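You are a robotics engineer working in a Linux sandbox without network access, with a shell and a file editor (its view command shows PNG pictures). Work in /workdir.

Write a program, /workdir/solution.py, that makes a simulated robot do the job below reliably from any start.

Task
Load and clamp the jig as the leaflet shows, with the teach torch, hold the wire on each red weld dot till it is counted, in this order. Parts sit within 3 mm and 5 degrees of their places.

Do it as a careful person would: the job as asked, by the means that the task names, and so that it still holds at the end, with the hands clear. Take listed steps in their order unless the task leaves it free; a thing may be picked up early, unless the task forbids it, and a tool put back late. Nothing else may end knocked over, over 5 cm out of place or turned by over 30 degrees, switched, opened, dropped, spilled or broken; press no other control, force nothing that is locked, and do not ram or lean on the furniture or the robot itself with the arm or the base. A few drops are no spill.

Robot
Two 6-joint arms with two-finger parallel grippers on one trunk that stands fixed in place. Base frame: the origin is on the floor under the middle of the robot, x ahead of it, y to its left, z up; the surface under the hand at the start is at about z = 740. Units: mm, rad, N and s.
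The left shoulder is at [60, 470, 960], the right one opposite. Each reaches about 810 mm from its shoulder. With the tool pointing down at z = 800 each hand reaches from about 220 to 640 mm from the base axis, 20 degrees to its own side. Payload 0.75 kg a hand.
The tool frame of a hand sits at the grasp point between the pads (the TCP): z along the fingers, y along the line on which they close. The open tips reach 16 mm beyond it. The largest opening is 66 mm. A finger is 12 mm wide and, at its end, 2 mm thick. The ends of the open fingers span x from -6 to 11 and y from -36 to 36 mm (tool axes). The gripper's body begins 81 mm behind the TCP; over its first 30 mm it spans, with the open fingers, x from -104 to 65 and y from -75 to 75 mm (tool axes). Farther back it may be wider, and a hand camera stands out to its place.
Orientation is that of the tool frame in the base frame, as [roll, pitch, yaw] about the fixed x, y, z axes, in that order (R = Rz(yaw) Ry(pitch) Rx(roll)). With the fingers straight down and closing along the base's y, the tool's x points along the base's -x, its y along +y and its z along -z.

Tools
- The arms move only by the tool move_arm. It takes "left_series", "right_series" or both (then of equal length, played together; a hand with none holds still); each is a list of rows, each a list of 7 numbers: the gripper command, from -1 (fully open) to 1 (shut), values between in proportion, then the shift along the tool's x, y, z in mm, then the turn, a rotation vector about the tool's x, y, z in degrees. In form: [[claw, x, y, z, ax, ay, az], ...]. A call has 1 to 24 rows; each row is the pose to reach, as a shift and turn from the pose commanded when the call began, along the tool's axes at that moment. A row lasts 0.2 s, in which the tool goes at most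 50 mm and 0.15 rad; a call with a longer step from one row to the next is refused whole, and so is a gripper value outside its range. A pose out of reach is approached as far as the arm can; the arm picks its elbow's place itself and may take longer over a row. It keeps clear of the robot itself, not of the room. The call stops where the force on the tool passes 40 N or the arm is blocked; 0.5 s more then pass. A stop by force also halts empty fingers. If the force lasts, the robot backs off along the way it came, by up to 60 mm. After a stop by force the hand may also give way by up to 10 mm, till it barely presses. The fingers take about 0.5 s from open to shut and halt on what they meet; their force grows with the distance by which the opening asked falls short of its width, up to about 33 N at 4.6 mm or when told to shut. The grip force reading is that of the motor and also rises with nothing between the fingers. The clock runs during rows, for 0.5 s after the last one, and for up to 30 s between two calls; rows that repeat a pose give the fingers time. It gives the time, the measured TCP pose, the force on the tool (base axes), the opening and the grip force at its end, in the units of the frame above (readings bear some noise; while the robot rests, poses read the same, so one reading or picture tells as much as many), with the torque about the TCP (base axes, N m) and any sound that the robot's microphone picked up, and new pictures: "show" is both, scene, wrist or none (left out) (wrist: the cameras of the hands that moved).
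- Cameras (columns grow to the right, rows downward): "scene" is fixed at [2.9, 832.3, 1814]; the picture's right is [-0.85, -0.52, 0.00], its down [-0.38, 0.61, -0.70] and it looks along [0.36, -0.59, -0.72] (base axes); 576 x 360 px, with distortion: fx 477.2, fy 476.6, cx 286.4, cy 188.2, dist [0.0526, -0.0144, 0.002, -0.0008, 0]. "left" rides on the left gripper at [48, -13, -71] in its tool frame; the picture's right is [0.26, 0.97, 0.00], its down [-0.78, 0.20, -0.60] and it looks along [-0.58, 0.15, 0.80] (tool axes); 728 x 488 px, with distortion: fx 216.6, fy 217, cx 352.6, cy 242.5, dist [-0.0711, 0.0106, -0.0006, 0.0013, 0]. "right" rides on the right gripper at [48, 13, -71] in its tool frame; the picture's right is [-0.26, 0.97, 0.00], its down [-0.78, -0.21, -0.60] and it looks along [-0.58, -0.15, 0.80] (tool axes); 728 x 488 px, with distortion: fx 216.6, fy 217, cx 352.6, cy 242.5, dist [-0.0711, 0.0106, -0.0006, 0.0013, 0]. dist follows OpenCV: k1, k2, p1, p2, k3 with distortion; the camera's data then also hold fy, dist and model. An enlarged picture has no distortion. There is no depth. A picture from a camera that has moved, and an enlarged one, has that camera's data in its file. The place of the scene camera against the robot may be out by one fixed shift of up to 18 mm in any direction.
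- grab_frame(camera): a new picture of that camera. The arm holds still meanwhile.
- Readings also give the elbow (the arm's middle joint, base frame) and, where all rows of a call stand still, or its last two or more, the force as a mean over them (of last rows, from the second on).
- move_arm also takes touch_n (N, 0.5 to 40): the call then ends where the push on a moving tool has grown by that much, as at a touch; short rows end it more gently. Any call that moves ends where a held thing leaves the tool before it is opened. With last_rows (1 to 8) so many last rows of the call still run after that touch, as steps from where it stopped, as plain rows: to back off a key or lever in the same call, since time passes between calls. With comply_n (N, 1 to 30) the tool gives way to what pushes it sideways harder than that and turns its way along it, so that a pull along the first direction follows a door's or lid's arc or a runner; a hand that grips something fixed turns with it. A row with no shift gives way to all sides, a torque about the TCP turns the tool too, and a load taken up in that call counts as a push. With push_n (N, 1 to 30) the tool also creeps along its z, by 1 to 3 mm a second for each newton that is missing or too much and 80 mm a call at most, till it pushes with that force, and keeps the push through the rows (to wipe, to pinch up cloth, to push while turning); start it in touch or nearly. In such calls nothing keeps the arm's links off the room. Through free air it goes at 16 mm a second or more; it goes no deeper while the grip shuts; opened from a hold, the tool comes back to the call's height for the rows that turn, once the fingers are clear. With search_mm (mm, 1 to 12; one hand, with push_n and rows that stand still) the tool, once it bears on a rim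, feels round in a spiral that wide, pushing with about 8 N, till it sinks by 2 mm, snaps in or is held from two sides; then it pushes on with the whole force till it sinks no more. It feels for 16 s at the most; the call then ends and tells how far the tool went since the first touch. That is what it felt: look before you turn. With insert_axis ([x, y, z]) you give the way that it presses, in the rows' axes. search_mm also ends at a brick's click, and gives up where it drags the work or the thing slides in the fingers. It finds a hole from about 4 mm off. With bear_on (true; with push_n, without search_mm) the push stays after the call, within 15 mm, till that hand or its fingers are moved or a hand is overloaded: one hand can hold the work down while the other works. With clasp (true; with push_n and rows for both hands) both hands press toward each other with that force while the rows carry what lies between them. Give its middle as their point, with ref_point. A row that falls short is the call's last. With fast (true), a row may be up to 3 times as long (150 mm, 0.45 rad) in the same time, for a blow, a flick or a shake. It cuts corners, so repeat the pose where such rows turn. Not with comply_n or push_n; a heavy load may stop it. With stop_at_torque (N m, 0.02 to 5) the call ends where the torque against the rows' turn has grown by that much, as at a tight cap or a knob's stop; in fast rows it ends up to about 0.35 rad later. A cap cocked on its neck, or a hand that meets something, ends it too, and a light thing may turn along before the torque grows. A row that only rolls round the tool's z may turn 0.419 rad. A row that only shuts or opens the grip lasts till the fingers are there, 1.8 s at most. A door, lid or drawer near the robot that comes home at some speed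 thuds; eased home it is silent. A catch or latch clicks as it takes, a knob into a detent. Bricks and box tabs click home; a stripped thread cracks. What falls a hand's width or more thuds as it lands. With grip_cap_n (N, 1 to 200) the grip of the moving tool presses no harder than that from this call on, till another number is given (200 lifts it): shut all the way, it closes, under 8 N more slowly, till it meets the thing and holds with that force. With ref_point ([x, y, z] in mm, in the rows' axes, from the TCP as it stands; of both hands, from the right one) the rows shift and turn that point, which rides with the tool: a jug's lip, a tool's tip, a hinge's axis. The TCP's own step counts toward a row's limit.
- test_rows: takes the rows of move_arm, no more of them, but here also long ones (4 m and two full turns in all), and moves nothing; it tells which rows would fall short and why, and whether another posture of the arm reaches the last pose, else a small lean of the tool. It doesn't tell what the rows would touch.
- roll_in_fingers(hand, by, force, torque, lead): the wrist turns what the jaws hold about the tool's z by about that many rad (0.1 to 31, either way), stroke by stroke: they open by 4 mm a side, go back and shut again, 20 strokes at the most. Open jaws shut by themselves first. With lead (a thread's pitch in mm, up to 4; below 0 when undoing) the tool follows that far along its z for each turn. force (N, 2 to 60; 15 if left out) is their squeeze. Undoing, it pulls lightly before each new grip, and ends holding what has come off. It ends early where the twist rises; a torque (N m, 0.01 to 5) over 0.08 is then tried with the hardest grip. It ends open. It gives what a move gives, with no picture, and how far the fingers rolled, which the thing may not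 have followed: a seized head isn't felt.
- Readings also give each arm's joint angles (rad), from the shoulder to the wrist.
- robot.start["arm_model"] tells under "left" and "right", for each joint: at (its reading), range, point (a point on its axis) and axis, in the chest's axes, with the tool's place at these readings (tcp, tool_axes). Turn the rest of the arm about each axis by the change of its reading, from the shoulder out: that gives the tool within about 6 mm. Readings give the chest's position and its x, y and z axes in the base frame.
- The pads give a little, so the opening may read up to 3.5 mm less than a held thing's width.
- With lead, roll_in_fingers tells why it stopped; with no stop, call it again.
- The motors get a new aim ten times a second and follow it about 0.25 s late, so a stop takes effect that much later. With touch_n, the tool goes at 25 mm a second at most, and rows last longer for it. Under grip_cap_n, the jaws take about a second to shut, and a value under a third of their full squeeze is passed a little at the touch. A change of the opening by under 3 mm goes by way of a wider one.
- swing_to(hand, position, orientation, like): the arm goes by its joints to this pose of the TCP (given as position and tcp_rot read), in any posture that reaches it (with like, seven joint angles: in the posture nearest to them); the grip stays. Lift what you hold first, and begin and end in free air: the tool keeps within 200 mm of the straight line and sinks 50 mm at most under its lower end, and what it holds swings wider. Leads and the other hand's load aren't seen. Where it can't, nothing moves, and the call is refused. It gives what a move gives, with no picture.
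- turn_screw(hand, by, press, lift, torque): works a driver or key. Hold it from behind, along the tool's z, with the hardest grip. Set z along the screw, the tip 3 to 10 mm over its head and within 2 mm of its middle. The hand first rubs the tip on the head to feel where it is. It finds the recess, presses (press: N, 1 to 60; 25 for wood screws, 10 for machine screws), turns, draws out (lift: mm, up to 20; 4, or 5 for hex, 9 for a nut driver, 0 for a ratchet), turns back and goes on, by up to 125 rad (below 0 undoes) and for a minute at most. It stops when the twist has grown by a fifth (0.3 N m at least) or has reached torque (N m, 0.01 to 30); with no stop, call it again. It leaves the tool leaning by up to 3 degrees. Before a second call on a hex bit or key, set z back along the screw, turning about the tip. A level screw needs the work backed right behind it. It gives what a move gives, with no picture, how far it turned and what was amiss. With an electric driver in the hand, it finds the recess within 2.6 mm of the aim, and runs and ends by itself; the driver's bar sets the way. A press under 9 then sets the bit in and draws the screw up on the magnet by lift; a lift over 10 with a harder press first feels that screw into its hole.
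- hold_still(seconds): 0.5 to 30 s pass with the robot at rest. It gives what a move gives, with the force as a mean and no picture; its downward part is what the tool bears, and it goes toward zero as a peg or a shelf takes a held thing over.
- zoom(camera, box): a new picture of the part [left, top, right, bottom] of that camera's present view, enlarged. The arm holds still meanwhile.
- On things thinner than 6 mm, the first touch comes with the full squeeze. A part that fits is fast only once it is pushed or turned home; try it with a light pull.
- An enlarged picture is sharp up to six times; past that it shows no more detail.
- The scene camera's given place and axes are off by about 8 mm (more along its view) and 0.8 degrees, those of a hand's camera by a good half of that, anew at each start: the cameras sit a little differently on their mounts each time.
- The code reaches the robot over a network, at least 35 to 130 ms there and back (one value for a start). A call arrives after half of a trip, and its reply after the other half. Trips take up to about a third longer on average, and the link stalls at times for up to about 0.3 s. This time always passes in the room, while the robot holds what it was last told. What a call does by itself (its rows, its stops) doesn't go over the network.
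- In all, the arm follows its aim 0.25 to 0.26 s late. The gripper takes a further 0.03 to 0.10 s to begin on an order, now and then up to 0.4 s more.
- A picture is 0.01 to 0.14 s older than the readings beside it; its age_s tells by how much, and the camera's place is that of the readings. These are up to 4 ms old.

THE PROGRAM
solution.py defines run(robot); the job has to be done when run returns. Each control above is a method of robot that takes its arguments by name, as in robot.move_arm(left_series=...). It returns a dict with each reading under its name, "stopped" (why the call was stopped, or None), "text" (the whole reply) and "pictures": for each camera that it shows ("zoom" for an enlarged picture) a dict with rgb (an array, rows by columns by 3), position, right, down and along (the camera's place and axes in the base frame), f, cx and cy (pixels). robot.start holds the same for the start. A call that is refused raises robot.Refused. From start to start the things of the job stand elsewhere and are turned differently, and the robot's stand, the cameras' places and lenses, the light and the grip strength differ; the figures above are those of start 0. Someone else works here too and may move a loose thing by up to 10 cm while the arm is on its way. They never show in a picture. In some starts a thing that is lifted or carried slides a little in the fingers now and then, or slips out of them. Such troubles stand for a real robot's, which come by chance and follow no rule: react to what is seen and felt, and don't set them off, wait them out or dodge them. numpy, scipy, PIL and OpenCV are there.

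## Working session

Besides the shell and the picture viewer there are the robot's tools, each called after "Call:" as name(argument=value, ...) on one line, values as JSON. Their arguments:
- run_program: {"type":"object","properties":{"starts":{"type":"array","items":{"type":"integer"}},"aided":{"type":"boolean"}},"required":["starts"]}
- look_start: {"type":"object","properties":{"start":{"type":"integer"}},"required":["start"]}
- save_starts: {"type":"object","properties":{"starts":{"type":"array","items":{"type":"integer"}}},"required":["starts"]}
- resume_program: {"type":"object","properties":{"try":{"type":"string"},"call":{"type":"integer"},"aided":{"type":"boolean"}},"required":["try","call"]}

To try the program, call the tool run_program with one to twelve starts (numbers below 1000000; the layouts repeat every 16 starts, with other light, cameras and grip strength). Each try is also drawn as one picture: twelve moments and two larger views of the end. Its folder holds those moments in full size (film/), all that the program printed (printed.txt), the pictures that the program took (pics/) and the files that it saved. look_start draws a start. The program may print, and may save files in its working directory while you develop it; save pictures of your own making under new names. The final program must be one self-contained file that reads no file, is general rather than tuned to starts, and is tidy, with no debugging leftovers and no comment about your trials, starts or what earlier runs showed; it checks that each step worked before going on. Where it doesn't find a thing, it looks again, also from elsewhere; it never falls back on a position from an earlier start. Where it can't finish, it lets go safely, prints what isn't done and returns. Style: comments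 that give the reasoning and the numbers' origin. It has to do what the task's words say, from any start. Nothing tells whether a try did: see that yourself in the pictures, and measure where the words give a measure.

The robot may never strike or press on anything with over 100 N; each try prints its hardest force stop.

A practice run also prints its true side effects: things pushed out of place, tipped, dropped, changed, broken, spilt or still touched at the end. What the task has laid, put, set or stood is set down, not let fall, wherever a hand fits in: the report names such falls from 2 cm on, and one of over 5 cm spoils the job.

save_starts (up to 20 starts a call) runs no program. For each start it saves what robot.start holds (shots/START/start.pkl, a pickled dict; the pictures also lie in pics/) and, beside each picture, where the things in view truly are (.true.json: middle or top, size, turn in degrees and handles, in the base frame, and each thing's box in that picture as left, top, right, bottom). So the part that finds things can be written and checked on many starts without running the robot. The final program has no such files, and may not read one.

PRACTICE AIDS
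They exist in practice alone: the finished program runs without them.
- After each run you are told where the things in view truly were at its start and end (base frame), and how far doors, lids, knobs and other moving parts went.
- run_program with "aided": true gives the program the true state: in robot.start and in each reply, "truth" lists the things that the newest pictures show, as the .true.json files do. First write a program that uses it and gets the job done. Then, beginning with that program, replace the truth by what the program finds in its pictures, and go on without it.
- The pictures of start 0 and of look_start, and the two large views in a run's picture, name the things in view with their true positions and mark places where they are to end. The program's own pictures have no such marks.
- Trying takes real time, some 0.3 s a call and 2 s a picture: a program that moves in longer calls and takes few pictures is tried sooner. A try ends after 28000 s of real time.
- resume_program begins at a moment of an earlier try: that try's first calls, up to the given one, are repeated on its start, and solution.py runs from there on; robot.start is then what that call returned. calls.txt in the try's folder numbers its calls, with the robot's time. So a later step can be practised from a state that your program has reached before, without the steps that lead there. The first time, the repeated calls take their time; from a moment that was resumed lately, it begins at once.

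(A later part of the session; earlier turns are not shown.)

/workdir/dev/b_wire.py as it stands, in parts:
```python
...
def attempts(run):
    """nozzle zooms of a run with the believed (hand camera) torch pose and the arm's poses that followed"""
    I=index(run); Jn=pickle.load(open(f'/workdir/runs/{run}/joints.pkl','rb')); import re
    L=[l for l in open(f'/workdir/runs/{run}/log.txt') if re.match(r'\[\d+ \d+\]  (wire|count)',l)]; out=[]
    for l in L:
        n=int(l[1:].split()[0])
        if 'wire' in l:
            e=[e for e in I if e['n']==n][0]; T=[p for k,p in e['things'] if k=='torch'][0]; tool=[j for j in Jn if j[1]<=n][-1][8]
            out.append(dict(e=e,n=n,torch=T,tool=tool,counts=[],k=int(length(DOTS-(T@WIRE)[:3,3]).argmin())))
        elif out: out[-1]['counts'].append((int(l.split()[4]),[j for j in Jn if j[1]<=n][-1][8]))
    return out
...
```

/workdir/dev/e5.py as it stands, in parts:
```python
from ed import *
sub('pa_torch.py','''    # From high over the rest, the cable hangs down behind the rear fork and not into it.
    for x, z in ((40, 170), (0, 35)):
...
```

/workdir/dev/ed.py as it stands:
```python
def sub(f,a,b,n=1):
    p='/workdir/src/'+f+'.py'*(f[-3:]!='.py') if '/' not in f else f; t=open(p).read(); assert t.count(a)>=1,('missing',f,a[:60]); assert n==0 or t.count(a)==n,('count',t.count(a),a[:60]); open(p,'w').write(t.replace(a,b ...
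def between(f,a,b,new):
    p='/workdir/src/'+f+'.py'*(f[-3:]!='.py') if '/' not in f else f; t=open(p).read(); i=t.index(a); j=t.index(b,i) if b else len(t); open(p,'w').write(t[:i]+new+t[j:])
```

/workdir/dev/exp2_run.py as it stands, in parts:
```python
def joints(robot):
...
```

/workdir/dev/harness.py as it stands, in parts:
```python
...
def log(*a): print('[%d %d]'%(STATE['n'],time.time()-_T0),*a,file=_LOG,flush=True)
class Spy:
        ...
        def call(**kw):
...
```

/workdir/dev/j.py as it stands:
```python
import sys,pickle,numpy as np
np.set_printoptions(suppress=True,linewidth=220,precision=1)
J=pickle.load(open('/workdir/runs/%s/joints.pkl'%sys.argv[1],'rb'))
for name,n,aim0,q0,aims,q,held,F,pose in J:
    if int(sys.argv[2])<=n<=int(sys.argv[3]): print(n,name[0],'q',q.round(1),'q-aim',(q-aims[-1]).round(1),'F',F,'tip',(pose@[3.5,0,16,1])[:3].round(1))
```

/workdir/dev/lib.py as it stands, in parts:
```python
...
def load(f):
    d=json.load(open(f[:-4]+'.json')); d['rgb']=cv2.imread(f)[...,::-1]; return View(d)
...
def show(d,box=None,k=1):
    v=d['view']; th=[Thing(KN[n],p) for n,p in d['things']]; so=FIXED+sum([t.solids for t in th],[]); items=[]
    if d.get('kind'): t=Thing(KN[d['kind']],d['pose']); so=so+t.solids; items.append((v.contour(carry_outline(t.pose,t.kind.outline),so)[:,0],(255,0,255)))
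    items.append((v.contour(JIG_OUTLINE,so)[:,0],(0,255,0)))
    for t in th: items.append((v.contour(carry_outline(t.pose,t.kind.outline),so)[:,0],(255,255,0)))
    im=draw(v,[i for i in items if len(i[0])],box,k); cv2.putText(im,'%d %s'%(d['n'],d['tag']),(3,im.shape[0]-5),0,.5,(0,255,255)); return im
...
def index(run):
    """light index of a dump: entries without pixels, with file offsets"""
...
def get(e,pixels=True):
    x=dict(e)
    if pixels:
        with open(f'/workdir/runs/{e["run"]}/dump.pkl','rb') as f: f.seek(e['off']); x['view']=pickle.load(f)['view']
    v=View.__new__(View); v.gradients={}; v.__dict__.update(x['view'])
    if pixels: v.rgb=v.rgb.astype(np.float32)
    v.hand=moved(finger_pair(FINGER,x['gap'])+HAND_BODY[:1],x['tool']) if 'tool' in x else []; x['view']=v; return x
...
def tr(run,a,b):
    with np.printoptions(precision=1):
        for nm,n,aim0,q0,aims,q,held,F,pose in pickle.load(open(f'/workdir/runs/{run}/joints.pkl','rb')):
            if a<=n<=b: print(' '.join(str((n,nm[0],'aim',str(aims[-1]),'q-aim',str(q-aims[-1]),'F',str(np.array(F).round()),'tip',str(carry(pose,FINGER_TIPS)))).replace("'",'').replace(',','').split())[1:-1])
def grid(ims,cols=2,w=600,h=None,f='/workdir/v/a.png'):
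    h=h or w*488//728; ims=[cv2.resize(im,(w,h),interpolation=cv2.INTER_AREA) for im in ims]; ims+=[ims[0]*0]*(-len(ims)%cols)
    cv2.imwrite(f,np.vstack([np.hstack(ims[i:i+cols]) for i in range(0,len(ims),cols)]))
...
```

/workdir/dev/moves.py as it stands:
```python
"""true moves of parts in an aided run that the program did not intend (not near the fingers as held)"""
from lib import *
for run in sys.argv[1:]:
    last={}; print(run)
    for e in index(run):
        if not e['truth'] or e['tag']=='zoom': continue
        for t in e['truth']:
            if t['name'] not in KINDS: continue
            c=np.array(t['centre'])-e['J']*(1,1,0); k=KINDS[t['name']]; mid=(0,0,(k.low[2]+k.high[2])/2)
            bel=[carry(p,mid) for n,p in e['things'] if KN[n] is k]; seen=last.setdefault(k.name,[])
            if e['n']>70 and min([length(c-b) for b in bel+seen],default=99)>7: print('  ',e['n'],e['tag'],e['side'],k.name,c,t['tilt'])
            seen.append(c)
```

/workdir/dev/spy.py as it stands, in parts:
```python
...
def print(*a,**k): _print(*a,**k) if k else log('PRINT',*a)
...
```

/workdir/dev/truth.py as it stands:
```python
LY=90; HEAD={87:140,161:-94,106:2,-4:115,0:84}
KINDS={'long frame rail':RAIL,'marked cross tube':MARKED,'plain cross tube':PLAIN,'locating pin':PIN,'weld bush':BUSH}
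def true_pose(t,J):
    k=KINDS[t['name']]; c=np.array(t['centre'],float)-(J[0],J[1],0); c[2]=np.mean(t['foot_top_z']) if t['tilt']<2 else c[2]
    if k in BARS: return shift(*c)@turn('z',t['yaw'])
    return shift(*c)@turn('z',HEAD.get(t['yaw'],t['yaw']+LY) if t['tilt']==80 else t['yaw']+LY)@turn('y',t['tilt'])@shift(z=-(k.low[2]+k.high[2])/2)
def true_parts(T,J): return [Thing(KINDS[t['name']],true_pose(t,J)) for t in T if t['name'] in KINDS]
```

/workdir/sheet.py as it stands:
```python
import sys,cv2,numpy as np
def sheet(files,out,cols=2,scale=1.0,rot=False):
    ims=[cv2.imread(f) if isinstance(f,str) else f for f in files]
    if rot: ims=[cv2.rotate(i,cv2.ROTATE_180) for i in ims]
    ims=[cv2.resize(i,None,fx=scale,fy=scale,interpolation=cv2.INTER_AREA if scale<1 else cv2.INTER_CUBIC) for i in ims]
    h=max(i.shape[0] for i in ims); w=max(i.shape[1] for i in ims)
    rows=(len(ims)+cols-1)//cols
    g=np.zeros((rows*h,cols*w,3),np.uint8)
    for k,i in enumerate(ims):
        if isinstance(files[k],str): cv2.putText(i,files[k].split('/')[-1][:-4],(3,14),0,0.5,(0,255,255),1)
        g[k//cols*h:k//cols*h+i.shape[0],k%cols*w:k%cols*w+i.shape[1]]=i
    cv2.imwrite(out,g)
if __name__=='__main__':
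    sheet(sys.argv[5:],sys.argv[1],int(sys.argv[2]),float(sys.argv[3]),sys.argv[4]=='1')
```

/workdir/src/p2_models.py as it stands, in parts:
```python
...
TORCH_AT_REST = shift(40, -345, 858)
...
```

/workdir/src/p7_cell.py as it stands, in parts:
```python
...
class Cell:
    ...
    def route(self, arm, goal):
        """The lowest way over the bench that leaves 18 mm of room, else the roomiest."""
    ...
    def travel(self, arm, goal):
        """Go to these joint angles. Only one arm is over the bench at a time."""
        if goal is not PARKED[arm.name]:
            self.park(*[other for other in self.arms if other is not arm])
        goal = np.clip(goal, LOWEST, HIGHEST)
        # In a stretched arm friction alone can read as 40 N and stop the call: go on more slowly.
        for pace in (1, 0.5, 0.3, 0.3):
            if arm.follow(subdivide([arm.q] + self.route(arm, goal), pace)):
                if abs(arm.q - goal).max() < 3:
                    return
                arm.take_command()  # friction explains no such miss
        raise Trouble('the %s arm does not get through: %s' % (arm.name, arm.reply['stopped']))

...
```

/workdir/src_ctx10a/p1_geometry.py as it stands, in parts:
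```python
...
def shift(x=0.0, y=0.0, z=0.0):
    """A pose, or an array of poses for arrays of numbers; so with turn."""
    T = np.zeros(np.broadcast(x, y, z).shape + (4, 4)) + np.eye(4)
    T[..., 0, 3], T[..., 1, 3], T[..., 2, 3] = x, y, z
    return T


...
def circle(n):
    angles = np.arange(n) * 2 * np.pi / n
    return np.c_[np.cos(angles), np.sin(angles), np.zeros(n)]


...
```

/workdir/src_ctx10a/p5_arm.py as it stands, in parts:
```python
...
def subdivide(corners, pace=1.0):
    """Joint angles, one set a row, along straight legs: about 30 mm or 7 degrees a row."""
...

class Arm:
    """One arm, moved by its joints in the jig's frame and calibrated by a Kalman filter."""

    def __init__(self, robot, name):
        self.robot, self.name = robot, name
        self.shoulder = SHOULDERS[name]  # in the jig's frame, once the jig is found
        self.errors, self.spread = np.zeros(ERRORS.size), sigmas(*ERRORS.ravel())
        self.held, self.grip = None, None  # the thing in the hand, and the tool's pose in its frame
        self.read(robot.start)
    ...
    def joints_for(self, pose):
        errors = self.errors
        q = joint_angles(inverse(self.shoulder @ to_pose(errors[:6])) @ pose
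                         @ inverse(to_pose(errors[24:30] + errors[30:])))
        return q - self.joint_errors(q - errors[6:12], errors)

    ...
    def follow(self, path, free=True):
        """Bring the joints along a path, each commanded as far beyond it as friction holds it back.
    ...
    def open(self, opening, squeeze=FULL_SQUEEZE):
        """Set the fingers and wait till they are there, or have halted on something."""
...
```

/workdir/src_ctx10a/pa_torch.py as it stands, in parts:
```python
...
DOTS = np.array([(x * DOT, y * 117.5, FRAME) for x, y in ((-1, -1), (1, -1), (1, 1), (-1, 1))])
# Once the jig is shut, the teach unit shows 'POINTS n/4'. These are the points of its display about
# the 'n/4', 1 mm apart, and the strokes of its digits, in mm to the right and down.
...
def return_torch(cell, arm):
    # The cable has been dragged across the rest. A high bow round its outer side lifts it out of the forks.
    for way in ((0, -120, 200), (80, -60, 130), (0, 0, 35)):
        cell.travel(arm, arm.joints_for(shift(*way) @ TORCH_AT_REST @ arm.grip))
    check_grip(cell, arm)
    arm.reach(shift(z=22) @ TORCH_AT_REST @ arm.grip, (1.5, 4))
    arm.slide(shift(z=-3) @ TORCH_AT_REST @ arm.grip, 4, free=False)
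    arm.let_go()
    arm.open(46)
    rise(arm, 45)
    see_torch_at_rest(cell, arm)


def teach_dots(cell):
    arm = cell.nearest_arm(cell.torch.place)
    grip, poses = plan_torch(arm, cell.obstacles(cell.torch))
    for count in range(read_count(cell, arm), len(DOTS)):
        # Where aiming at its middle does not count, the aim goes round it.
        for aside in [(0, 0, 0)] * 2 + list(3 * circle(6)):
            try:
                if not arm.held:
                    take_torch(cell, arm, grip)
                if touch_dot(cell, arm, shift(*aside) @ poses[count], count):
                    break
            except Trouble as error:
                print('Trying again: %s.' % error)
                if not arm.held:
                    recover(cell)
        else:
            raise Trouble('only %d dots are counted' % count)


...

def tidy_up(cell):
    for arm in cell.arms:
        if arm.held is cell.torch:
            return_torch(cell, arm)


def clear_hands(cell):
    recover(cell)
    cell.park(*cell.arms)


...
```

View /workdir/runs/018_start129/film.png

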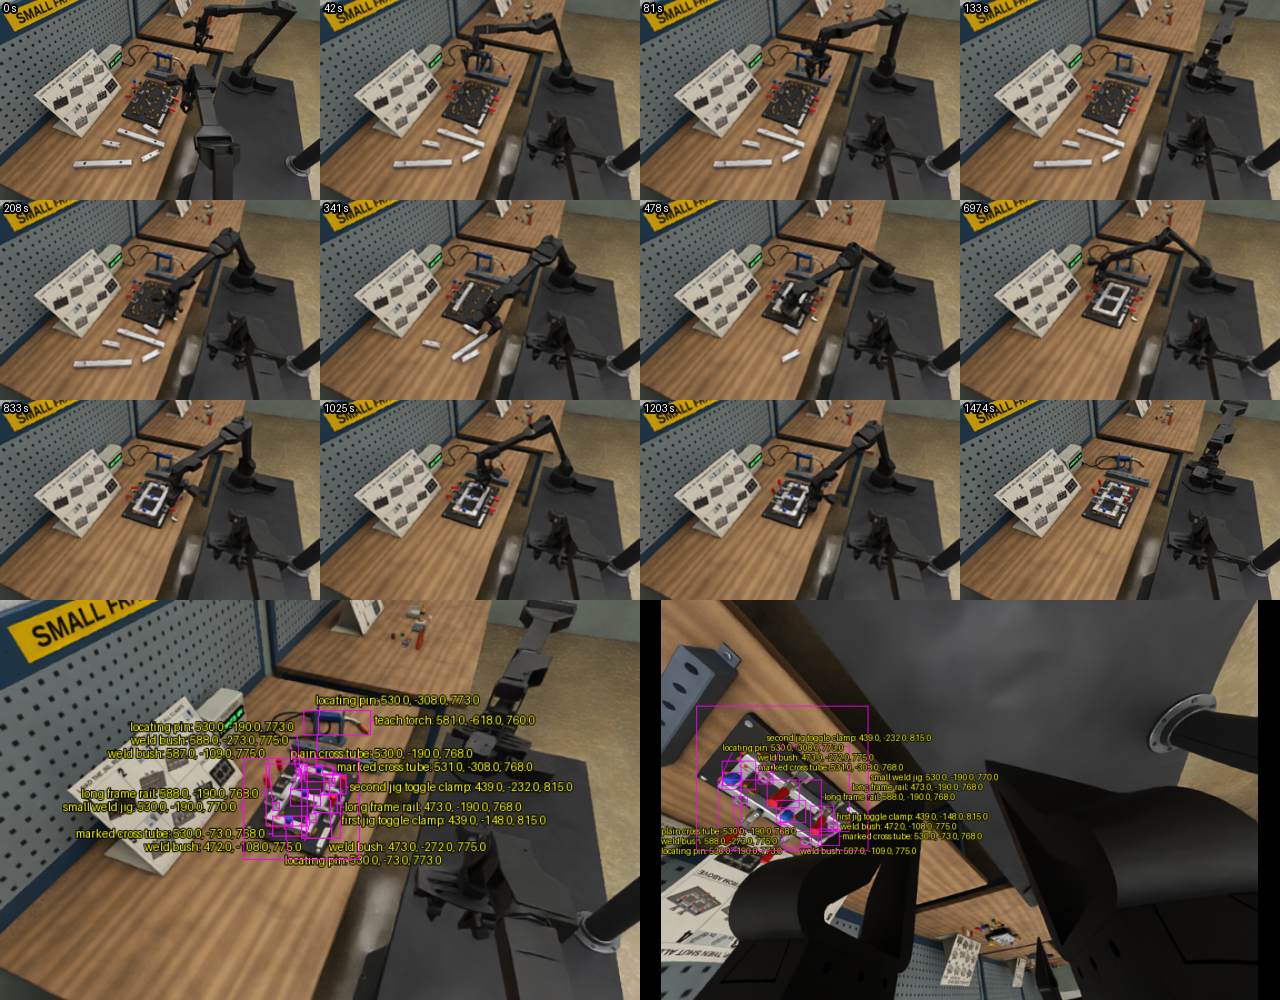

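```bash
cd /workdir/dev; export OMP_NUM_THREADS=1 OPENBLAS_NUM_THREADS=1; cat > r4.py <<'E'
from lib import *
import re
for d in sorted(glob.glob('/workdir/runs/01[5-8]*')):
    if not os.path.exists(d+'/joints.pkl'): continue
    J={x[1]:x for x in pickle.load(open(d+'/joints.pkl','rb'))}
    for l in open(d+'/log.txt'):
        if '!!' in l and 'None' not in l[:40] or 'body' in l:
            n=int(l[1:].split()[0]); x=J.get(n)
            if x: print(d[-12:],n,x[0][0],x[6],'q0',x[3][:3].round(),'end',x[4][-1][:3].round(),'q',x[5][:3].round(),l.split('!!')[1][:75].strip().replace('stopped in ','').replace('the force on the tool passed its limit','F'))
E
python r4.py; ./lg 018_start122 | awk '$1>495 && $1<535' | cut -c1-260
```

```text
/015_start16 41 r None q0 [48. 59. 52.] end [51. 54. 51.] q [51. 57. 52.] heard: click {'heard': 'click'}
/015_start16 75 r None q0 [39. 50. 62.] end [43. 46. 60.] q [43. 49. 61.] heard: click {'heard': 'click'}
/015_start16 94 r None q0 [62. 50. 64.] end [62. 44. 63.] q [63. 44. 63.] heard: click {'heard': 'click'}
/015_start16 111 r None q0 [57. 37. 89.] end [57. 30. 88.] q [57. 30. 88.] heard: click {'heard': 'click'}
016_start101 508 r None q0 [44. 48. 63.] end [49. 44. 61.] q [48. 47. 62.] heard: click {'heard': 'click'}
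016_start101 540 r None q0 [40. 46. 64.] end [40. 42. 63.] q [40. 44. 64.] heard: click {'heard': 'click'}
016_start101 557 r None q0 [65. 37. 89.] end [65. 30. 87.] q [65. 30. 88.] heard: click {'heard': 'click'}
016_start101 574 r None q0 [ 60.  27. 110.] end [ 60.  19. 108.] q [ 60.  18. 108.] heard: click {'heard': 'click'}
016_start102 648 r None q0 [42. 59. 53.] end [45. 54. 52.] q [45. 57. 53.] heard: click {'heard': 'click'}
016_start102 686 r None q0 [33. 52. 58.] end [36. 48. 57.] q [36. 51. 58.] heard: click {'heard': 'click'}
016_start102 705 r None q0 [55. 47. 71.] end [56. 41. 69.] q [56. 40. 70.] heard: click {'heard': 'click'}
016_start102 722 r None q0 [49. 36. 92.] end [49. 29. 91.] q [49. 29. 91.] heard: click {'heard': 'click'}
016_start103 507 l None q0 [-45.  58.  56.] end [-49.  52.  54.] q [-48.  55.  55.] heard: click {'heard': 'click'}
016_start103 544 l None q0 [-36.  50.  61.] end [-40.  46.  60.] q [-40.  48.  61.] heard: click {'heard': 'click'}
016_start103 564 l None q0 [-60.  46.  72.] end [-60.  40.  71.] q [-61.  39.  71.] heard: click {'heard': 'click'}
016_start103 583 l None q0 [-54.  35.  94.] end [-55.  28.  92.] q [-55.  28.  92.] heard: click {'heard': 'click'}
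016_start107 512 r None q0 [30. 47. 64.] end [30. 42. 63.] q [30. 45. 63.] heard: click {'heard': 'click'}
016_start107 544 r None q0 [20. 45. 65.] end [21. 41. 65.] q [20. 44. 64.] heard: click {'heard': 'click'}
016_start107 562 r None q0 [ 46.  25. 114.] end [ 46.  16. 112.] q [ 46.  16. 112.] heard: click {'heard': 'click'}
016_start107 579 r None q0 [ 35.  18. 126.] end [ 36.   8. 124.] q [ 36.   8. 124.] heard: click {'heard': 'click'}
016_start109 641 l None q0 [-44.  57.  55.] end [-48.  52.  53.] q [-48.  55.  54.] heard: click {'heard': 'click'}
016_start109 678 l None q0 [-35.  49.  64.] end [-40.  45.  63.] q [-39.  47.  63.] heard: click {'heard': 'click'}
016_start109 695 l None q0 [-59.  46.  72.] end [-59.  40.  70.] q [-60.  40.  70.] heard: click {'heard': 'click'}
016_start109 712 l None q0 [-54.  35.  95.] end [-54.  28.  93.] q [-54.  27.  93.] heard: click {'heard': 'click'}
016_start111 513 r None q0 [34. 46. 63.] end [34. 42. 61.] q [34. 44. 62.] heard: click {'heard': 'click'}
016_start111 531 r None q0 [24. 49. 65.] end [24. 43. 63.] q [24. 43. 64.] heard: click {'heard': 'click'}
016_start111 549 r None q0 [ 55.  24. 113.] end [ 56.  16. 111.] q [ 56.  16. 112.] heard: click {'heard': 'click'}
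016_start111 566 r None q0 [ 45.  17. 128.] end [ 45.   7. 125.] q [ 45.   6. 125.] heard: click {'heard': 'click'}
017_start114 570 l None q0 [-49.  59.  56.] end [-52.  53.  55.] q [-51.  56.  55.] heard: click {'heard': 'click'}
017_start114 608 r None q0 [38. 51. 60.] end [42. 46. 59.] q [41. 49. 59.] heard: click {'heard': 'click'}
017_start114 631 l None q0 [-62.  49.  67.] end [-63.  43.  65.] q [-63.  43.  65.] heard: click {'heard': 'click'}
017_start114 652 r None q0 [56. 37. 90.] end [57. 30. 89.] q [56. 30. 89.] heard: click {'heard': 'click'}
017_start115 120 l None q0 [-27.  68.  30.] end [-27.  62.  26.] q [-27.  67.  31.] row 3 (left hand): F at 40
017_start115 121 l None q0 [-27.  67.  31.] end [-27.  62.  26.] q [-27.  66.  31.] row 3 (left hand): F at 40
017_start115 123 l None q0 [-27.  63.  29.] end [-31.  35.  64.] q [-27.  61.  35.] row 4 (left hand): F at 40
017_start115 616 l None q0 [-48.  58.  55.] end [-51.  54.  54.] q [-50.  56.  54.] heard: click {'heard': 'click'}
017_start115 652 r None q0 [38. 50. 62.] end [42. 45. 61.] q [42. 48. 62.] heard: click {'heard': 'click'}
017_start115 677 l None q0 [-61.  49.  66.] end [-61.  43.  65.] q [-61.  44.  64.] heard: click {'heard': 'click'}
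017_start115 697 r None q0 [56. 37. 89.] end [56. 30. 88.] q [56. 30. 88.] heard: click {'heard': 'click'}
018_start117 528 r None q0 [48. 48. 61.] end [49. 44. 60.] q [49. 47. 61.] heard: click {'heard': 'click'}
018_start117 561 r None q0 [40. 46. 65.] end [40. 41. 63.] q [40. 44. 64.] heard: click {'heard': 'click'}
018_start117 581 r None q0 [64. 37. 89.] end [65. 30. 87.] q [65. 30. 87.] heard: click {'heard': 'click'}
018_start117 601 r None q0 [ 59.  27. 108.] end [ 59.  19. 106.] q [ 59.  19. 107.] heard: click {'heard': 'click'}
018_start121 131 l rail q0 [-50.  57.  65.] end [-50.  58.  63.] q [-50.  58.  64.] row 4 (left hand): F at 40
018_start121 493 r None q0 [37. 50. 61.] end [41. 45. 59.] q [40. 49. 60.] heard: click {'heard': 'click'}
018_start121 523 r None q0 [32. 47. 62.] end [32. 43. 60.] q [32. 46. 61.] heard: click {'heard': 'click'}
018_start121 540 r None q0 [55. 35. 94.] end [56. 27. 92.] q [56. 27. 92.] heard: click {'heard': 'click'}
018_start121 559 r None q0 [ 48.  26. 111.] end [ 48.  17. 109.] q [ 49.  17. 109.] heard: click {'heard': 'click'}
018_start122 513 r None q0 [73. 48. 71.] end [73. 51. 71.] q [73. 51. 71.] right hand out of reach, approached as far as the arm can: row 4 (row 4:
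018_start122 514 r None q0 [73. 51. 71.] end [73. 51. 71.] q [73. 51. 71.] right hand out of reach, approached as far as the arm can: row 1 (row 1:
018_start122 515 r None q0 [73. 51. 71.] end [73. 52. 71.] q [73. 51. 71.] right hand out of reach, approached as far as the arm can: row 1 (row 1:
018_start122 516 r None q0 [73. 51. 71.] end [73. 52. 71.] q [73. 51. 71.] right hand out of reach, approached as far as the arm can: row 1 (row 1:
018_start122 517 r None q0 [73. 51. 71.] end [73. 53. 71.] q [73. 51. 71.] right hand out of reach, approached as far as the arm can: row 1 (row 1:
018_start122 578 l None q0 [-40.  47.  63.] end [-45.  43.  62.] q [-45.  46.  62.] heard: click {'heard': 'click'}
018_start122 610 l None q0 [-35.  46.  63.] end [-35.  42.  61.] q [-35.  45.  62.] heard: click {'heard': 'click'}
018_start122 629 l None q0 [-63.  33.  96.] end [-63.  26.  94.] q [-63.  26.  94.] heard: click {'heard': 'click'}
018_start122 646 l None q0 [-57.  23. 115.] end [-57.  15. 113.] q [-57.  15. 113.] heard: click {'heard': 'click'}
018_start126 503 l None q0 [-44.  55.  56.] end [-47.  51.  54.] q [-47.  54.  55.] heard: click {'heard': 'click'}
018_start126 536 l None q0 [-34.  50.  61.] end [-39.  45.  60.] q [-38.  48.  61.] heard: click {'heard': 'click'}
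018_start126 555 l None q0 [-59.  45.  73.] end [-59.  39.  72.] q [-60.  39.  72.] heard: click {'heard': 'click'}
018_start126 572 l None q0 [-54.  34.  96.] end [-54.  27.  94.] q [-54.  26.  94.] heard: click {'heard': 'click'}
018_start128 558 l None q0 [-41.  59.  52.] end [-48.  53.  51.] q [-47.  56.  51.] heard: click {'heard': 'click'}
018_start128 599 r None q0 [39. 50. 63.] end [43. 45. 62.] q [43. 48. 63.] heard: click {'heard': 'click'}
018_start128 623 l None q0 [-61.  50.  64.] end [-62.  44.  63.] q [-62.  44.  63.] heard: click {'heard': 'click'}
018_start128 643 r None q0 [57. 37. 90.] end [58. 30. 89.] q [58. 30. 88.] heard: click {'heard': 'click'}
018_start128 720 r torch q0 [ 3. 50. 34.] end [11. 37. 66.] q [ 4. 47. 38.] row 3 (right hand): F at 4
018_start129 637 r None q0 [37. 54. 61.] end [37. 48. 59.] q [37. 50. 60.] heard: click {'heard': 'click'}
018_start129 670 r None q0 [27. 50. 60.] end [27. 45. 58.] q [27. 48. 59.] heard: click {'heard': 'click'}
018_start129 690 r None q0 [46. 35. 93.] end [47. 28. 90.] q [47. 28. 91.] heard: click {'heard': 'click'}
018_start129 707 r None q0 [ 38.  27. 108.] end [ 38.  19. 106.] q [ 38.  19. 106.] heard: click {'heard': 'click'}
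018_start129 873 r torch q0 [-11.  49.  32.] end [-6. 31. 73.] q [-10.  47.  37.] row 4 (right hand): F at 4
018_start129 874 r torch q0 [-10.  47.  37.] end [-6. 31. 73.] q [-10.  46.  38.] row 5 (right hand): F at 4
018_start129 875 r torch q0 [-10.  46.  38.] end [-6. 31. 73.] q [-10.  45.  39.] row 6 (right hand): F at 4
018_start129 876 r torch q0 [-10.  45.  39.] end [-6. 31. 73.] q [-9. 43. 41.] row 6 (right hand): F at 4
497 grip c(- 0.0) 0.67/110 mv 4.5 [-162 -133.6 769.5] T[-.1 -.2 1.6] 91/90
497 PUT FAILED
497 MOVE bush [-162 -134 770] tilt 91 r-115 -> [-180 -180 750] cost 18
502 grip c(0.71 2.0) 0.65/110 mv 2.0 [-179.9 -180.9 763.4] T[.1 0 .3] 80/80
506 MOVE bush [-180 -180 750] tilt 80 r+55 -> [-58 -82 784] cost 6
510 exam c(0.82 0.7) 0.63 mv 0.5 T[0 -1 -.3] 80/80
513 !! right hand out of reach, approached as far as the arm can: row 4 (row 4: the arm would meet the robot's body; short by 6.0 mm and 0.017 rad) 
514 !! right hand out of reach, approached as far as the arm can: row 1 (row 1: the arm would meet the robot's body; short by 5.0 mm and 0.017 rad) 
515 !! right hand out of reach, approached as far as the arm can: row 1 (row 1: the arm would meet the robot's body; short by 4.0 mm and 0.0 rad) 
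516 !! right hand out of reach, approached as far as the arm can: row 1 (row 1: the arm would meet the robot's body; short by 3.0 mm and 0.0 rad) 
517 !! right hand out of reach, approached as far as the arm can: row 1 (row 1: the arm would meet the robot's body; short by 3.0 mm and 0.0 rad) 
521 reach 9 [1.9 3.1] [73 51 71 -14 80 129]
531 grip c(0.79 0.8) 0.91/2 mv 0.6 [-57 -84.2 819.3] T[0 -.2 -.2] 0/1
```

```bash
cd /workdir/dev; export OMP_NUM_THREADS=1 OPENBLAS_NUM_THREADS=1; cat b_wire.py; for r in 018_start117 018_start129 018_start122; do python b_wire.py $r; done; ./lg 018_start117 | awk '$1>600' | cut -c1-150 | head -75
```

```text
from lib import *
def attempts(run):
    """nozzle zooms of a run with the believed (hand camera) torch pose and the arm's poses that followed"""
    I=index(run); Jn=pickle.load(open(f'/workdir/runs/{run}/joints.pkl','rb')); import re
    L=[l for l in open(f'/workdir/runs/{run}/log.txt') if re.match(r'\[\d+ \d+\]  (wire|count)',l)]; out=[]
    for l in L:
        n=int(l[1:].split()[0])
        if 'wire' in l:
            e=[e for e in I if e['n']==n][0]; T=[p for k,p in e['things'] if k=='torch'][0]; tool=[j for j in Jn if j[1]<=n][-1][8]
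            out.append(dict(e=e,n=n,torch=T,tool=tool,counts=[],k=int(length(DOTS-(T@WIRE)[:3,3]).argmin())))
        elif out: out[-1]['counts'].append((int(l.split()[4]),[j for j in Jn if j[1]<=n][-1][8]))
    return out
def nozzle(a,spread=sigmas(2.5,2.5,2.5,.5,.5,.1)):
    d=get(a['e']); oth=FIXED+[s for k,p in d['things'] if k!='torch' for s in Thing(KN[k],p).solids]+moved(hand_solids(27),a['tool'])
    w=inverse(a['tool'])@a['torch']@WIRE; w=a['tool']@shift(y=-w[1,3])@w
    return d['view'],measure(d['view'],NOZZLE,w,oth,w,spread)
if __name__=='__main__':
  with np.printoptions(precision=1):
    for run in sys.argv[1:]:
        A=attempts(run); print(run,'sight',unit(get(A[0]['e'],False)['view'].eye-DOTS[2]))
        for a in A:
            v,f=nozzle(a); w=inverse(a['tool'])@f.pose; ok=a['counts'][-1][0]>a['k']; P=[p for c,p in a['counts'] if (p@w)[2,3]<783]
            print(' ',a['k'],'OK' if ok else '--','scene-hand',(f.pose-a['torch']@WIRE)[:3,3],*[(p@w)[:3,3]-DOTS[a['k']] for p in (P[-1:] if ok else [P[0],P[-1]])])
018_start117 sight [-0.5  0.5  0.7]
  0 OK scene-hand [-1.3 -2.2  1.7] [-0.1  0.6 -0.9]
  1 OK scene-hand [-0.1 -1.5  3.1] [-1.5 -0.6 -1.6]
  2 -- scene-hand [ 0.9 -1.5  1.3] [-0.5  0.4 -2.6] [-1.9 -0.  -5.8]
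  2 -- scene-hand [ 2.4 -1.6  2.1] [-1.4 -0.2 -2.1] [-2.2 -0.8 -4.8]
  2 -- scene-hand [ 2.8 -1.4  2.2] [ 5.2 -0.2 -2.3] [ 5.  -0.9 -4.4]
  2 -- scene-hand [ 3.1 -1.2  2.7] [ 1.2  2.7 -0.4] [ 1.   2.3 -4. ]
  2 -- scene-hand [ 2.8 -1.   3. ] [-3.6  1.4 -1.5] [-3.8  1.8 -5.7]
  2 -- scene-hand [ 2.9 -0.6  3. ] [-4.5 -0.3 -2.7] [-4.6 -1.  -3.9]
  2 OK scene-hand [-0.9  0.1  1.8] [-0.4 -3.   0.5]
  3 OK scene-hand [ 1.1 -0.7  1.9] [ 1.3 -0.1 -0.2]
018_start129 sight [-0.3  0.6  0.8]
  0 OK scene-hand [-1.  -0.7  2. ] [-0.2 -0.2 -1.5]
  1 OK scene-hand [ 0.3 -0.8  3.4] [-1.1 -1.3 -1. ]
  2 -- scene-hand [ 0.9 -0.7  2.7] [-1.5  0.9 -1.8] [-2.1  0.6 -4.9]
  2 -- scene-hand [ 1.6 -1.6  3. ] [ 1.   2.2 -0.1] [ 0.7  1.2 -4.5]
  2 -- scene-hand [ 2.  -1.7  3. ] [ 3.1  0.9 -0.5] [ 2.7 -0.  -6. ]
  2 -- scene-hand [ 2.5 -1.4  3.6] [ 1.5  3.2 -1.8] [ 2.   2.5 -4. ]
  2 -- scene-hand [ 1.5 -1.2  2.8] [-0.8  3.8 -1.9] [-1.5  3.  -5.3]
  2 -- scene-hand [ 2.3 -1.7  3.3] [-3.6 -0.4 -2.1] [-3.1 -1.8 -5.7]
  2 OK scene-hand [ 0.4 -0.4  3.5] [-0.9 -1.   0.1]
  3 OK scene-hand [-1.3  0.5  2.2] [ 0.8  0.1 -1.6]
018_start122 sight [-0.3  0.5  0.8]
  0 OK scene-hand [-0.7 -0.9  1.6] [ 1.   0.9 -0.1]
  1 OK scene-hand [ 0.2 -1.   2.9] [-2.1 -0.8 -1.7]
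  2 OK scene-hand [-0.2 -0.2  3. ] [ 1.8 -0.   0.2]
  3 OK scene-hand [-2.   0.2  2.6] [ 0.6  1.6 -0.5]
601 !! heard: click {'heard': 'click'}
606 lever (-1, -1) c(0.80 0.4) 0.2 0.92 [-0.0, -0.0]
606 TORCH [5.4 0 11.4 0 -173 0] [(-74.0, 24.0), (-50.0, 24.0), (-104.0, 24.0), (-62.0, 27.0)]
607 count s 0
610 TORCH seen c(0.90 0.4) 0.86 [-.8 1.3 -.3 2 .4 -.2] [(array([ 15., -345., 816.]), -180.0, 0)]
622 grip c(0.90 0.3) 0.79/2 mv 2.8 [39.3 -342.5 889.4] 
625 grip c(0.95 0.7) 0.71/2 mv 1.0 [-1.3 -255.3 914.9] 
626 wire [143.6 -1.4 132.7] [142.1 -3.4 131] 0.81/72
630 count s 1 [1.3 3 -3.1]
634 grip c(0.91 0.4) 0.75/2 mv 0.8 [132 -228.2 910.3] 
635 wire [143.9 -2.3 132.3] [142.9 -3.3 129.2] 0.83/72
643 count s 2 [-1.4 1.3 -4.8]
647 grip c(0.82 0.2) 0.77/2 mv 1.4 [3.8 -22.1 913.8] 
648 wire [145.1 -2.7 131.5] [143.8 -1.4 130.2] 0.75/72
651 count s 2 [-1.8 2 -4]
653 count s 2 [-1.9 2.5 -4.2]
655 count s 2 [-3.2 1.6 -7.2]
657 count s 2 [-2.4 1.8 9.9]
660 grip c(0.79 0.2) 0.74/2 mv 2.2 [7.8 -20 915.5] 
661 wire [147.3 -3.1 129.1] [146.5 -.2 127] 0.73/72
665 count s 2 [-3.9 1.2 -4.5]
667 count s 2 [-4 1.4 -4.7]
669 count s 2 [-4.7 .6 -7.2]
671 count s 2 [-4.8 1 12.8]
674 grip c(0.79 0.2) 0.75/2 mv 1.9 [8.4 -21.5 917.1] 
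675 wire [149.4 -2.9 126.6] [148.7 .2 124.5] 0.73/72
682 count s 2 [2.4 1.1 -4.7]
684 count s 2 [2.2 .4 -6.8]
686 count s 2 [1 .9 14.2]
689 grip c(0.81 0.1) 0.72/2 mv 1.6 [7.8 -17.5 915.1] 
690 wire [150.9 -2.3 124.7] [150.5 1 121.9] 0.73/72
695 count s 2 [-1.9 3.6 -3.3]
697 count s 2 [-2.2 3.3 -4.9]
699 count s 2 [-1.4 4.1 -5.1]
701 count s 2 [-2.2 3.1 -6.6]
703 count s 2 [-2.1 3.1 -6.9]
705 count s 2 [-.5 3.1 15.7]
708 grip c(0.77 0.1) 0.76/2 mv 2.4 [4.3 -18.1 915.2] 
709 wire [152.8 -1.9 122] [152.4 1.1 119] 0.73/72
715 count s 2 [-6.5 2.2 -4.6]
717 count s 2 [-6.4 2.5 -4.6]
719 count s 2 [-6.3 2.7 -4.7]
721 count s 2 [-6.3 2 -6.2]
723 count s 2 [-6.3 2.3 -6.4]
725 count s 2 [-6.4 2.2 -6.7]
727 count s 2 [-6.7 2.6 -8.7]
729 count s 2 [-8 -.3 9]
732 grip c(0.80 0.2) 0.73/2 mv 3.0 [5.6 -18.8 916.4] 
733 wire [155.8 -1.5 118.3] [155.5 1.5 115.5] 0.74/73
739 count s 2 [-7.7 .3 -5.8]
741 count s 2 [-7.7 -.4 -7]
743 count s 2 [-7.3 .2 14.2]
746 grip c(0.77 0.6) 0.77/2 mv 3.5 [3.1 -24.7 916.1] 
747 wire [158.2 1 113.2] [157.7 -.2 111.5] 0.77/73
756 reach 9 [1.4 1.2] [46 39 59 -5 85 157]
758 count s 3 [.2 -3 -1.9]
762 grip c(0.85 0.2) 0.77/2 mv 0.3 [28.9 -14.9 908.1] 
763 wire [158.2 .7 113] [158.2 0 113] 0.36/73
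772 count s 4 [.2 .5 -2.2]
778 grip c(0.91 0.2) 0.76/2 mv 0.6 [41.6 -344.1 897] 
783 TORCH seen c(0.89 0.3) 0.79 [.5 .6 -.5 -.1 -1.2 1.6] [(array([ 17., -346., 816.]), -178.0, 0)]
785 PRINT The jig is loaded and clamped, and all four dots are counted.
785 END 1254.9 [23 19 12 9 5 2 1 1 1] 95 509 MB
```

```bash
cd /workdir/dev; export OMP_NUM_THREADS=1 OPENBLAS_NUM_THREADS=1; python - <<'E'
from ed import *
sub('pa_torch','''    # The cable has been dragged across the rest. A high bow round its outer side lifts it out of the forks.
    for way in ((0, -120, 200), (80, -60, 130), (0, 0, 35)):
        cell.travel(arm, arm.joints_for(shift(*way) @ TORCH_AT_REST @ arm.grip))
''','''    # The cable has been dragged across the rest. A bow round its outer side, 13 cm wide and 22 cm
    # high, lifts it out of the forks. It is given by the joints, which keeps the elbow well bent.
    for bow in ((-13, -8, -13), (-6, 0, -13), (0, 0, 0)):
        cell.travel(arm, arm.joints_for(shift(z=35) @ TORCH_AT_REST @ arm.grip) + (*bow, 0, 0, 0))
''')
sub('pa_torch','''        # Where aiming at its middle does not count, the aim goes round it.
        for aside in [(0, 0, 0)] * 2 + list(3 * circle(6)):
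''','''        for aim in 2 * AIMS:
''')
sub('pa_torch','''shift(*aside) @ poses[count], count)''','''poses[count] @ shift(*aim), count)''')
sub('pa_torch','''# Once the jig is shut,''','''# The wire slides ahead by a millimetre or two as the handle gives way, so it is first aimed short of
# a dot. Where that does not count, the aim goes round the dot. In mm toward the handle, and aside.
AIMS = [(1, 0), (3, 0), (2, 3), (2, -3), (5, 0), (-1, 2), (-1, -2)]
# Once the jig is shut,''')
sub('pa_torch','''def tidy_up(cell):
    for arm in cell.arms:
        if arm.held is cell.torch:
            return_torch(cell, arm)
''','''def tidy_up(cell):
    for arm in cell.arms:
        for tries in range(3 if arm.held is cell.torch else 0):
            try:
                return return_torch(cell, arm)
            except Trouble as error:
                if tries == 2 or not arm.held:
                    raise
                print('Trying again: %s.' % error)
''')
sub('p5_arm','''class Arm:''','''def in_hops(corners):
    """The same way in small hops, so that shoulder and elbow always turn the same way round."""
    ends = corners[:1] + subdivide(corners, 2)
    return ends[:1] + [q for a, b in zip(ends, ends[1:])
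                       for q in (np.where((0, 1, 1, 0, 0, 0), np.minimum(a, b) - 1.5, (a + b) / 2), b)]


class Arm:''')
sub('p7_cell','''        # In a stretched arm friction alone can read as 40 N and stop the call: go on more slowly.
        for pace in (1, 0.5, 0.3, 0.3):
            if arm.follow(subdivide([arm.q] + self.route(arm, goal), pace)):
''','''        for tries in range(4):
            # Where shoulder and elbow turn against each other in a stretched arm, their friction
            # alone can read as 40 N and stop the call.
            corners = [arm.q] + self.route(arm, goal)
            if arm.follow(subdivide(in_hops(corners), 0.5) if tries else subdivide(corners)):
''')
E
cat ../src/p9_clamps.py; ./lg 018_start128 | awk '$1>60 && $1<125' | cut -c1-200; ./lg 018_start121 | awk '$1>110 && $1<145' | cut -c1-200; python j.py 018_start121 124 134
```

```text
# ------------------------------------------------------------------ shutting the clamps

def read_lever(cell, arm, view, k):
    """The angle by which a clamp is seen to be open."""
    lever, quadrant = cell.levers[k], QUADRANTS[k]
    close = cell.enlarge(arm.name, view, carry(lever_pose(quadrant, 0), box((-75, 55), (-20, 20), (-30, 75)).points))
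    poses = lever_pose(quadrant, np.arange(0, LEVER_OPEN + 1, 10))
    fit = max((measure(close, LEVER, pose, cell.obstacles(lever), pose, sigmas(1, 1, 1, 0.3, 3, 0.3)) for pose in poses),
              key=lambda fit: fit.evidence)
    if fit.share < 0.6:
        raise Trouble("a clamp's handle is not seen")
    angle = -to_step(inverse(poses[0]) @ fit.pose)[4]
    lever.put(lever_pose(quadrant, angle))
    return angle


# In a stretched arm the friction of shoulder and elbow adds up to a reading of over 40 N, which
# stops the call, if they turn opposite ways. So in a stroke the elbow turns along with the shoulder.
ELBOW_SHARE = 0.25
# Where a lever can be held (x and z in its frame), its width there, and the angle to take it to.
# The soft wrist trails by some 10 degrees of the lever's turn, so the handle is taken beyond shut.
HANDLE, PAD = [(-6.6, 54, 16.5, -10), (-5.2, 42, 16.5, -10)], [(40.5, -5, 13, 25)]


def plan_stroke(arm, quadrant, place, start, obstacles):
    """The cost, the arm, its tool's poses and the place, to turn a lever that it holds at that place.

    Handle and pad are round, so the fingers may close on them from any side, and the lever can
    swing between the pads. The wrist only rises or sinks, and the hand swings from it.
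    """
    def tool(angle, lean):
        return lever_pose(quadrant, angle) @ shift(x, 0, z) @ turn('z', spin) @ hold(0, 0, lean, 4)

    def elbow(angle, lean):
        return arm.joints_for(tool(angle, lean))[..., 1:3] @ (-ELBOW_SHARE, 1)

    x, z, width, end = place
    angles, step = np.linspace(start, end, 2 + int((start - end) / 4), retstep=True)
    spin, lean = combinations(range(0, 360, 15), range(-160, 161, 3))
    kept, strokes = elbow(start, lean), [tool(start, lean)]
    costs = np.sin(np.radians(spin)) ** 2 + 0.3 * (end > 0)
    for angle in angles[1:]:
        lean = lean + step * np.cos(np.radians(spin))
        for _ in range(4):
            miss, slope = elbow(angle, lean) - kept, elbow(angle, lean + 0.5) - elbow(angle, lean - 0.5)
            lean = lean - np.clip(miss * slope / (slope ** 2 + 0.01), -2, 2)
        strokes.append(tool(angle, lean))
        costs += miss ** 2 / 10
    strokes, best = np.stack(strokes, 1), (np.inf,)
    costs += reach_cost(arm, strokes).mean(1)
    # The lever's other end is in the way too; only at the ends of the stroke do the fingers open.
    far_end = [solid for solid in LEVER.solids if solid.distance(np.array([x, 0, z])) > 25]
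    checks = [(0, 8), (-1, 8)] + [(k, 0) for k in range(3, len(angles) - 1, 3)]
    for i in np.argsort(costs):
        for k, wider in checks:
            if costs[i] < best[0]:
                around = obstacles + moved(far_end, lever_pose(quadrant, angles[k]))
                costs[i] += 2 * crowding(strokes[i, k], width + wider, around) / len(checks)
        if costs[i] < best[0]:
            best = costs[i], arm, strokes[i], place
    return best if len(best) > 1 else None


def swing_lever(cell, lever, arm, tools, width):
    """Grip a lever, lightly so that it can swing, and take it along these tool poses or till it clicks."""
    hover(cell, arm, tools[0])
    cell.look(arm)
    grasp(arm, tools[0], width, cell.obstacles(lever), 14)
    for pace in (0.35, 0.2, 0.15):
        path = arm.joints_for(tools[length(tools[:, :3, 3] - arm.pose[:3, 3]).argmin():])
        path[:, 2] = ELBOW_SHARE * path[:, 1]
        arm.goal = arm.q
        if (arm.follow(subdivide([arm.q, *path - path[0] + arm.q], pace), free=False)
                or arm.reply.get('heard') or 'left the tool' in arm.reply['stopped']):
            break
    arm.open(roomy_opening(arm.pose, width, cell.obstacles(lever)))
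    rise(arm, 70)


def shut_clamp(cell, k):
    lever, quadrant = cell.levers[k], QUADRANTS[k]
    arm, angles = cell.nearest_arm(lever.place), []
    for side in ((0, 0), (0, 0.4), (0, -0.4), (-0.4, 0)) * 2:
        try:
            angle = read_lever(cell, arm, cell.look_at(arm, lever.place, 240, side), k)
            if angle < 3:
                return
            # An open handle may be at the end of the arm's reach; the pad then brings it up.
            strokes = [plan_stroke(other, quadrant, place, angle, cell.obstacles(lever))
                       for place in (HANDLE + PAD if angle > 60 else HANDLE) for other in cell.arms]
            strokes = sorted(filter(None, strokes), key=lambda stroke: stroke[0])
            if not strokes:
                raise Trouble('no hand can get at a clamp')
            # Where a stroke has left the lever as it was, the next best one is tried.
            _, arm, tools, (_, _, width, end) = strokes[sum(abs(angle - old) < 8 for old in angles) % len(strokes)]
            angles.append(angle)
            swing_lever(cell, lever, arm, tools, width)
            lever.put(lever_pose(quadrant, max(end, 0)))
        except Trouble as error:
            print('Trying again: %s.' % error)
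            recover(cell)
    raise Trouble('a clamp does not shut')


def shut_clamps(cell):
    """The farthest first, since a shut clamp's handle stands in the way."""
    places = [lever.place for lever in cell.levers]
    for k in np.argsort([-length(cell.nearest_arm(place).shoulder[:3, 3] - place) for place in places]):
        shut_clamp(cell, k)
66 grip c(0.81 0.5) 0.79/2 mv 0.8 [-166.3 -92.8 777.4] T[.6 .1 -.6] 1/1
70 MOVE bush [-54 -86 780] tilt 0 r-0 -> [-165 -135 764] cost 7
73 exam c(0.85 0.6) 0.89 mv 1.7 T[-.6 0 0] 0/0
77 PRINT Trying again: the fingers shut to 0 mm instead of 20.
82 spot right c(0.85 0.8) zooms 1 bu[-59 -53]T[.3 .2 -.3] 80/80
82 MOVE bush [-59 -53 766] tilt 80 r-80 -> [-165 -150 750] cost 9
86 exam c(0.86 0.4) 0.65 mv 0.2 T[.2 .4 -.3] 80/80
97 grip c(0.75 0.7) 0.52/110 mv 0.7 [-163.9 -150.7 764.7] T[.1 .2 -1.4] 80/80
101 MOVE rail [165 253 752] tilt 0 l+42@45 -> [58 0 768] cost 18
106 exam c(0.87 2.3) 0.95 mv 1.2 T[-.7 -1.5 0] 0/0
121 grip c(0.85 1.0) 0.86/2 mv 1.6 [59.6 1.4 797.1] T[.6 -.6 1.1] 1/0
112 exam c(0.55 1.6) 0.95 mv 1.4 T[.6 -.7 0] 0/0
124 grip c(0.57 2.2) 0.63/110 mv 4.0 [-61.1 .7 794.4] T[-2.1 1.7 -.6] 1/0
130 grip c(- 0.0) 0.74/2 mv 2.5 [-58.7 2.3 774.3] T[-1.7 3.3 -.2] 0/0
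131 !! stopped in row 4 (left hand): the force on the tool passed its limit at 40 N 
135 seat c(- 0.0) 0.95 mv 3.6 T[-2 1 -.6] 1/0
135 MOVE marked tube [-97 214 752] tilt 0 r+28@0 -> [0 118 768] cost 3
141 exam c(0.79 0.5) 0.96 mv 0.7 T[.6 -.5 0] 0/0
125 l q [-49.6  55.6  65.2 -58.1  30.7  81.2] q-aim [-0.2  0.6  0.6  0.4  0.  -0.1] F [-6.8, 8.3, 5.9] tip [-55.2  44.6 785.4]
126 l q [-49.5  55.7  65.2 -57.5  31.2  80.6] q-aim [-0.1  0.7  0.6  0.  -0.3  0.3] F [-11.5, 13.5, 4.1] tip [-56.8  46.5 782.1]
127 l q [-49.5  55.7  65.3 -58.3  31.3  81. ] q-aim [-0.1  0.7  0.7  0.4 -0.2 -0.2] F [-10.1, 10.1, 4.8] tip [-57.1  45.5 783.4]
128 l q [-49.6  57.   65.1 -59.5  30.8  82.9] q-aim [0.1 0.3 0.9 0.1 0.3 0.4] F [-11.6, 13.7, 7.5] tip [-58.4  45.6 771.7]
129 l q [-49.6  57.   65.1 -59.4  30.8  82.9] q-aim [0.1 0.3 0.8 0.1 0.3 0.3] F [-12.0, 14.1, 8.3] tip [-58.3  45.5 771.7]
131 l q [-49.6  57.6  64.3 -58.6  31.1  81.9] q-aim [ 0.2 -0.3  1.3  0.1  0.7  0.2] F [-2.6, 4.2, 1.5] tip [-58.3  44.8 768.9]
132 l q [-49.6  57.6  64.4 -59.4  31.   82.9] q-aim [ 0.   0.   0.1 -0.8 -0.1  1. ] F [6.3, -7.8, -1.4] tip [-58.1  44.2 769.5]
133 l q [-49.6  51.3  65.3 -54.2  33.3  76.6] q-aim [-0.   1.6 -0.  -0.  -0.3  0.3] F [14.1, -16.3, -9.5] tip [-56.9  42.4 826.9]
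134 l q [-49.6  51.2  65.4 -54.2  33.3  76.6] q-aim [-0.   1.6  0.  -0.  -0.3  0.3] F [12.8, -14.6, -9.5] tip [-57.   42.5 827.1]
```

```bash
cd /workdir/dev; export OMP_NUM_THREADS=1 OPENBLAS_NUM_THREADS=1; python j.py 018_start128 70 80; python moves.py 018_start128; cat > r5.py <<'E'
from lib import *
run='018_start128'
E=[e for e in index(run) if 72<=e['n']<=82]
print([(e['n'],e['tag']) for e in E])
grid([show(get(e)) for e in E[:4]],2,600)
E
python r5.py
```

```text
70 r q [ 49.1  24.3 103.2  10.6  49.9  91.2] q-aim [-0.1  2.4  0.7  0.2 -0.2 -0.5] F [-1.6, -2.0, -10.0] tip [-164.2  -87.9  814.7]
71 r q [44.5 37.2 76.1 -2.  65.9 -6.6] q-aim [ 0.1  0.3 -0.   0.   0.4  0.1] F [0.1, 0.7, 5.3] tip [-55.4 -85.9 828.7]
72 r q [44.5 37.2 76.2 -2.  65.9 -6.6] q-aim [ 0.1  0.3 -0.  -0.   0.4  0.1] F [-0.4, 0.4, 4.7] tip [-55.4 -86.  828.5]
74 r q [44.4 37.2 76.3 -1.9 65.8 -6.8] q-aim [ 0.1  0.3  0.1  0.1  0.2 -0.1] F [1.4, 1.7, 5.3] tip [-56.1 -85.8 827.9]
75 r q [44.2 39.  76.7 -1.7 63.3 -9.1] q-aim [ 0.2  0.3 -0.3 -0.1  0.5  0.3] F [3.4, 5.3, 5.9] tip [-53.2 -85.9 809.3]
76 r q [44.1 41.2 78.2 -1.9 59.4 -9.3] q-aim [ 0.1  0.2  0.  -0.2 -0.   0.3] F [4.1, 4.2, 5.2] tip [-52.6 -87.3 783.4]
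77 r q [44.  41.4 78.2 -1.7 59.4 -9.5] q-aim [ 0.   0.4  0.  -0.   0.   0. ] F [5.5, 5.1, 3.8] tip [-53.4 -87.6 781.6]
78 r q [44.  41.5 78.2 -1.9 59.5 -9.5] q-aim [ 0.1  0.4  0.  -0.2  0.1  0.1] F [-2.3, -2.0, 3.4] tip [-53.3 -88.1 781.3]
79 r q [44.  37.  76.4 -1.6 65.8 -9.8] q-aim [-0.   2.6  1.1  0.  -0.6 -0.2] F [1.0, 1.0, -9.3] tip [-54.  -88.7 828.9]
80 r q [ 54.4  32.9  60.1 -21.8  87.9 -82.5] q-aim [-0.3  2.7  0.9  0.3 -0.2  0.3] F [-0.5, -2.7, -9.1] tip [-56.4 -69.3 962.2]
018_start128
   81 look_at right bush [-60. -47. 765.] 80
[(72, 'examine'), (73, 'zoom'), (81, 'look_at'), (82, 'zoom')]
```

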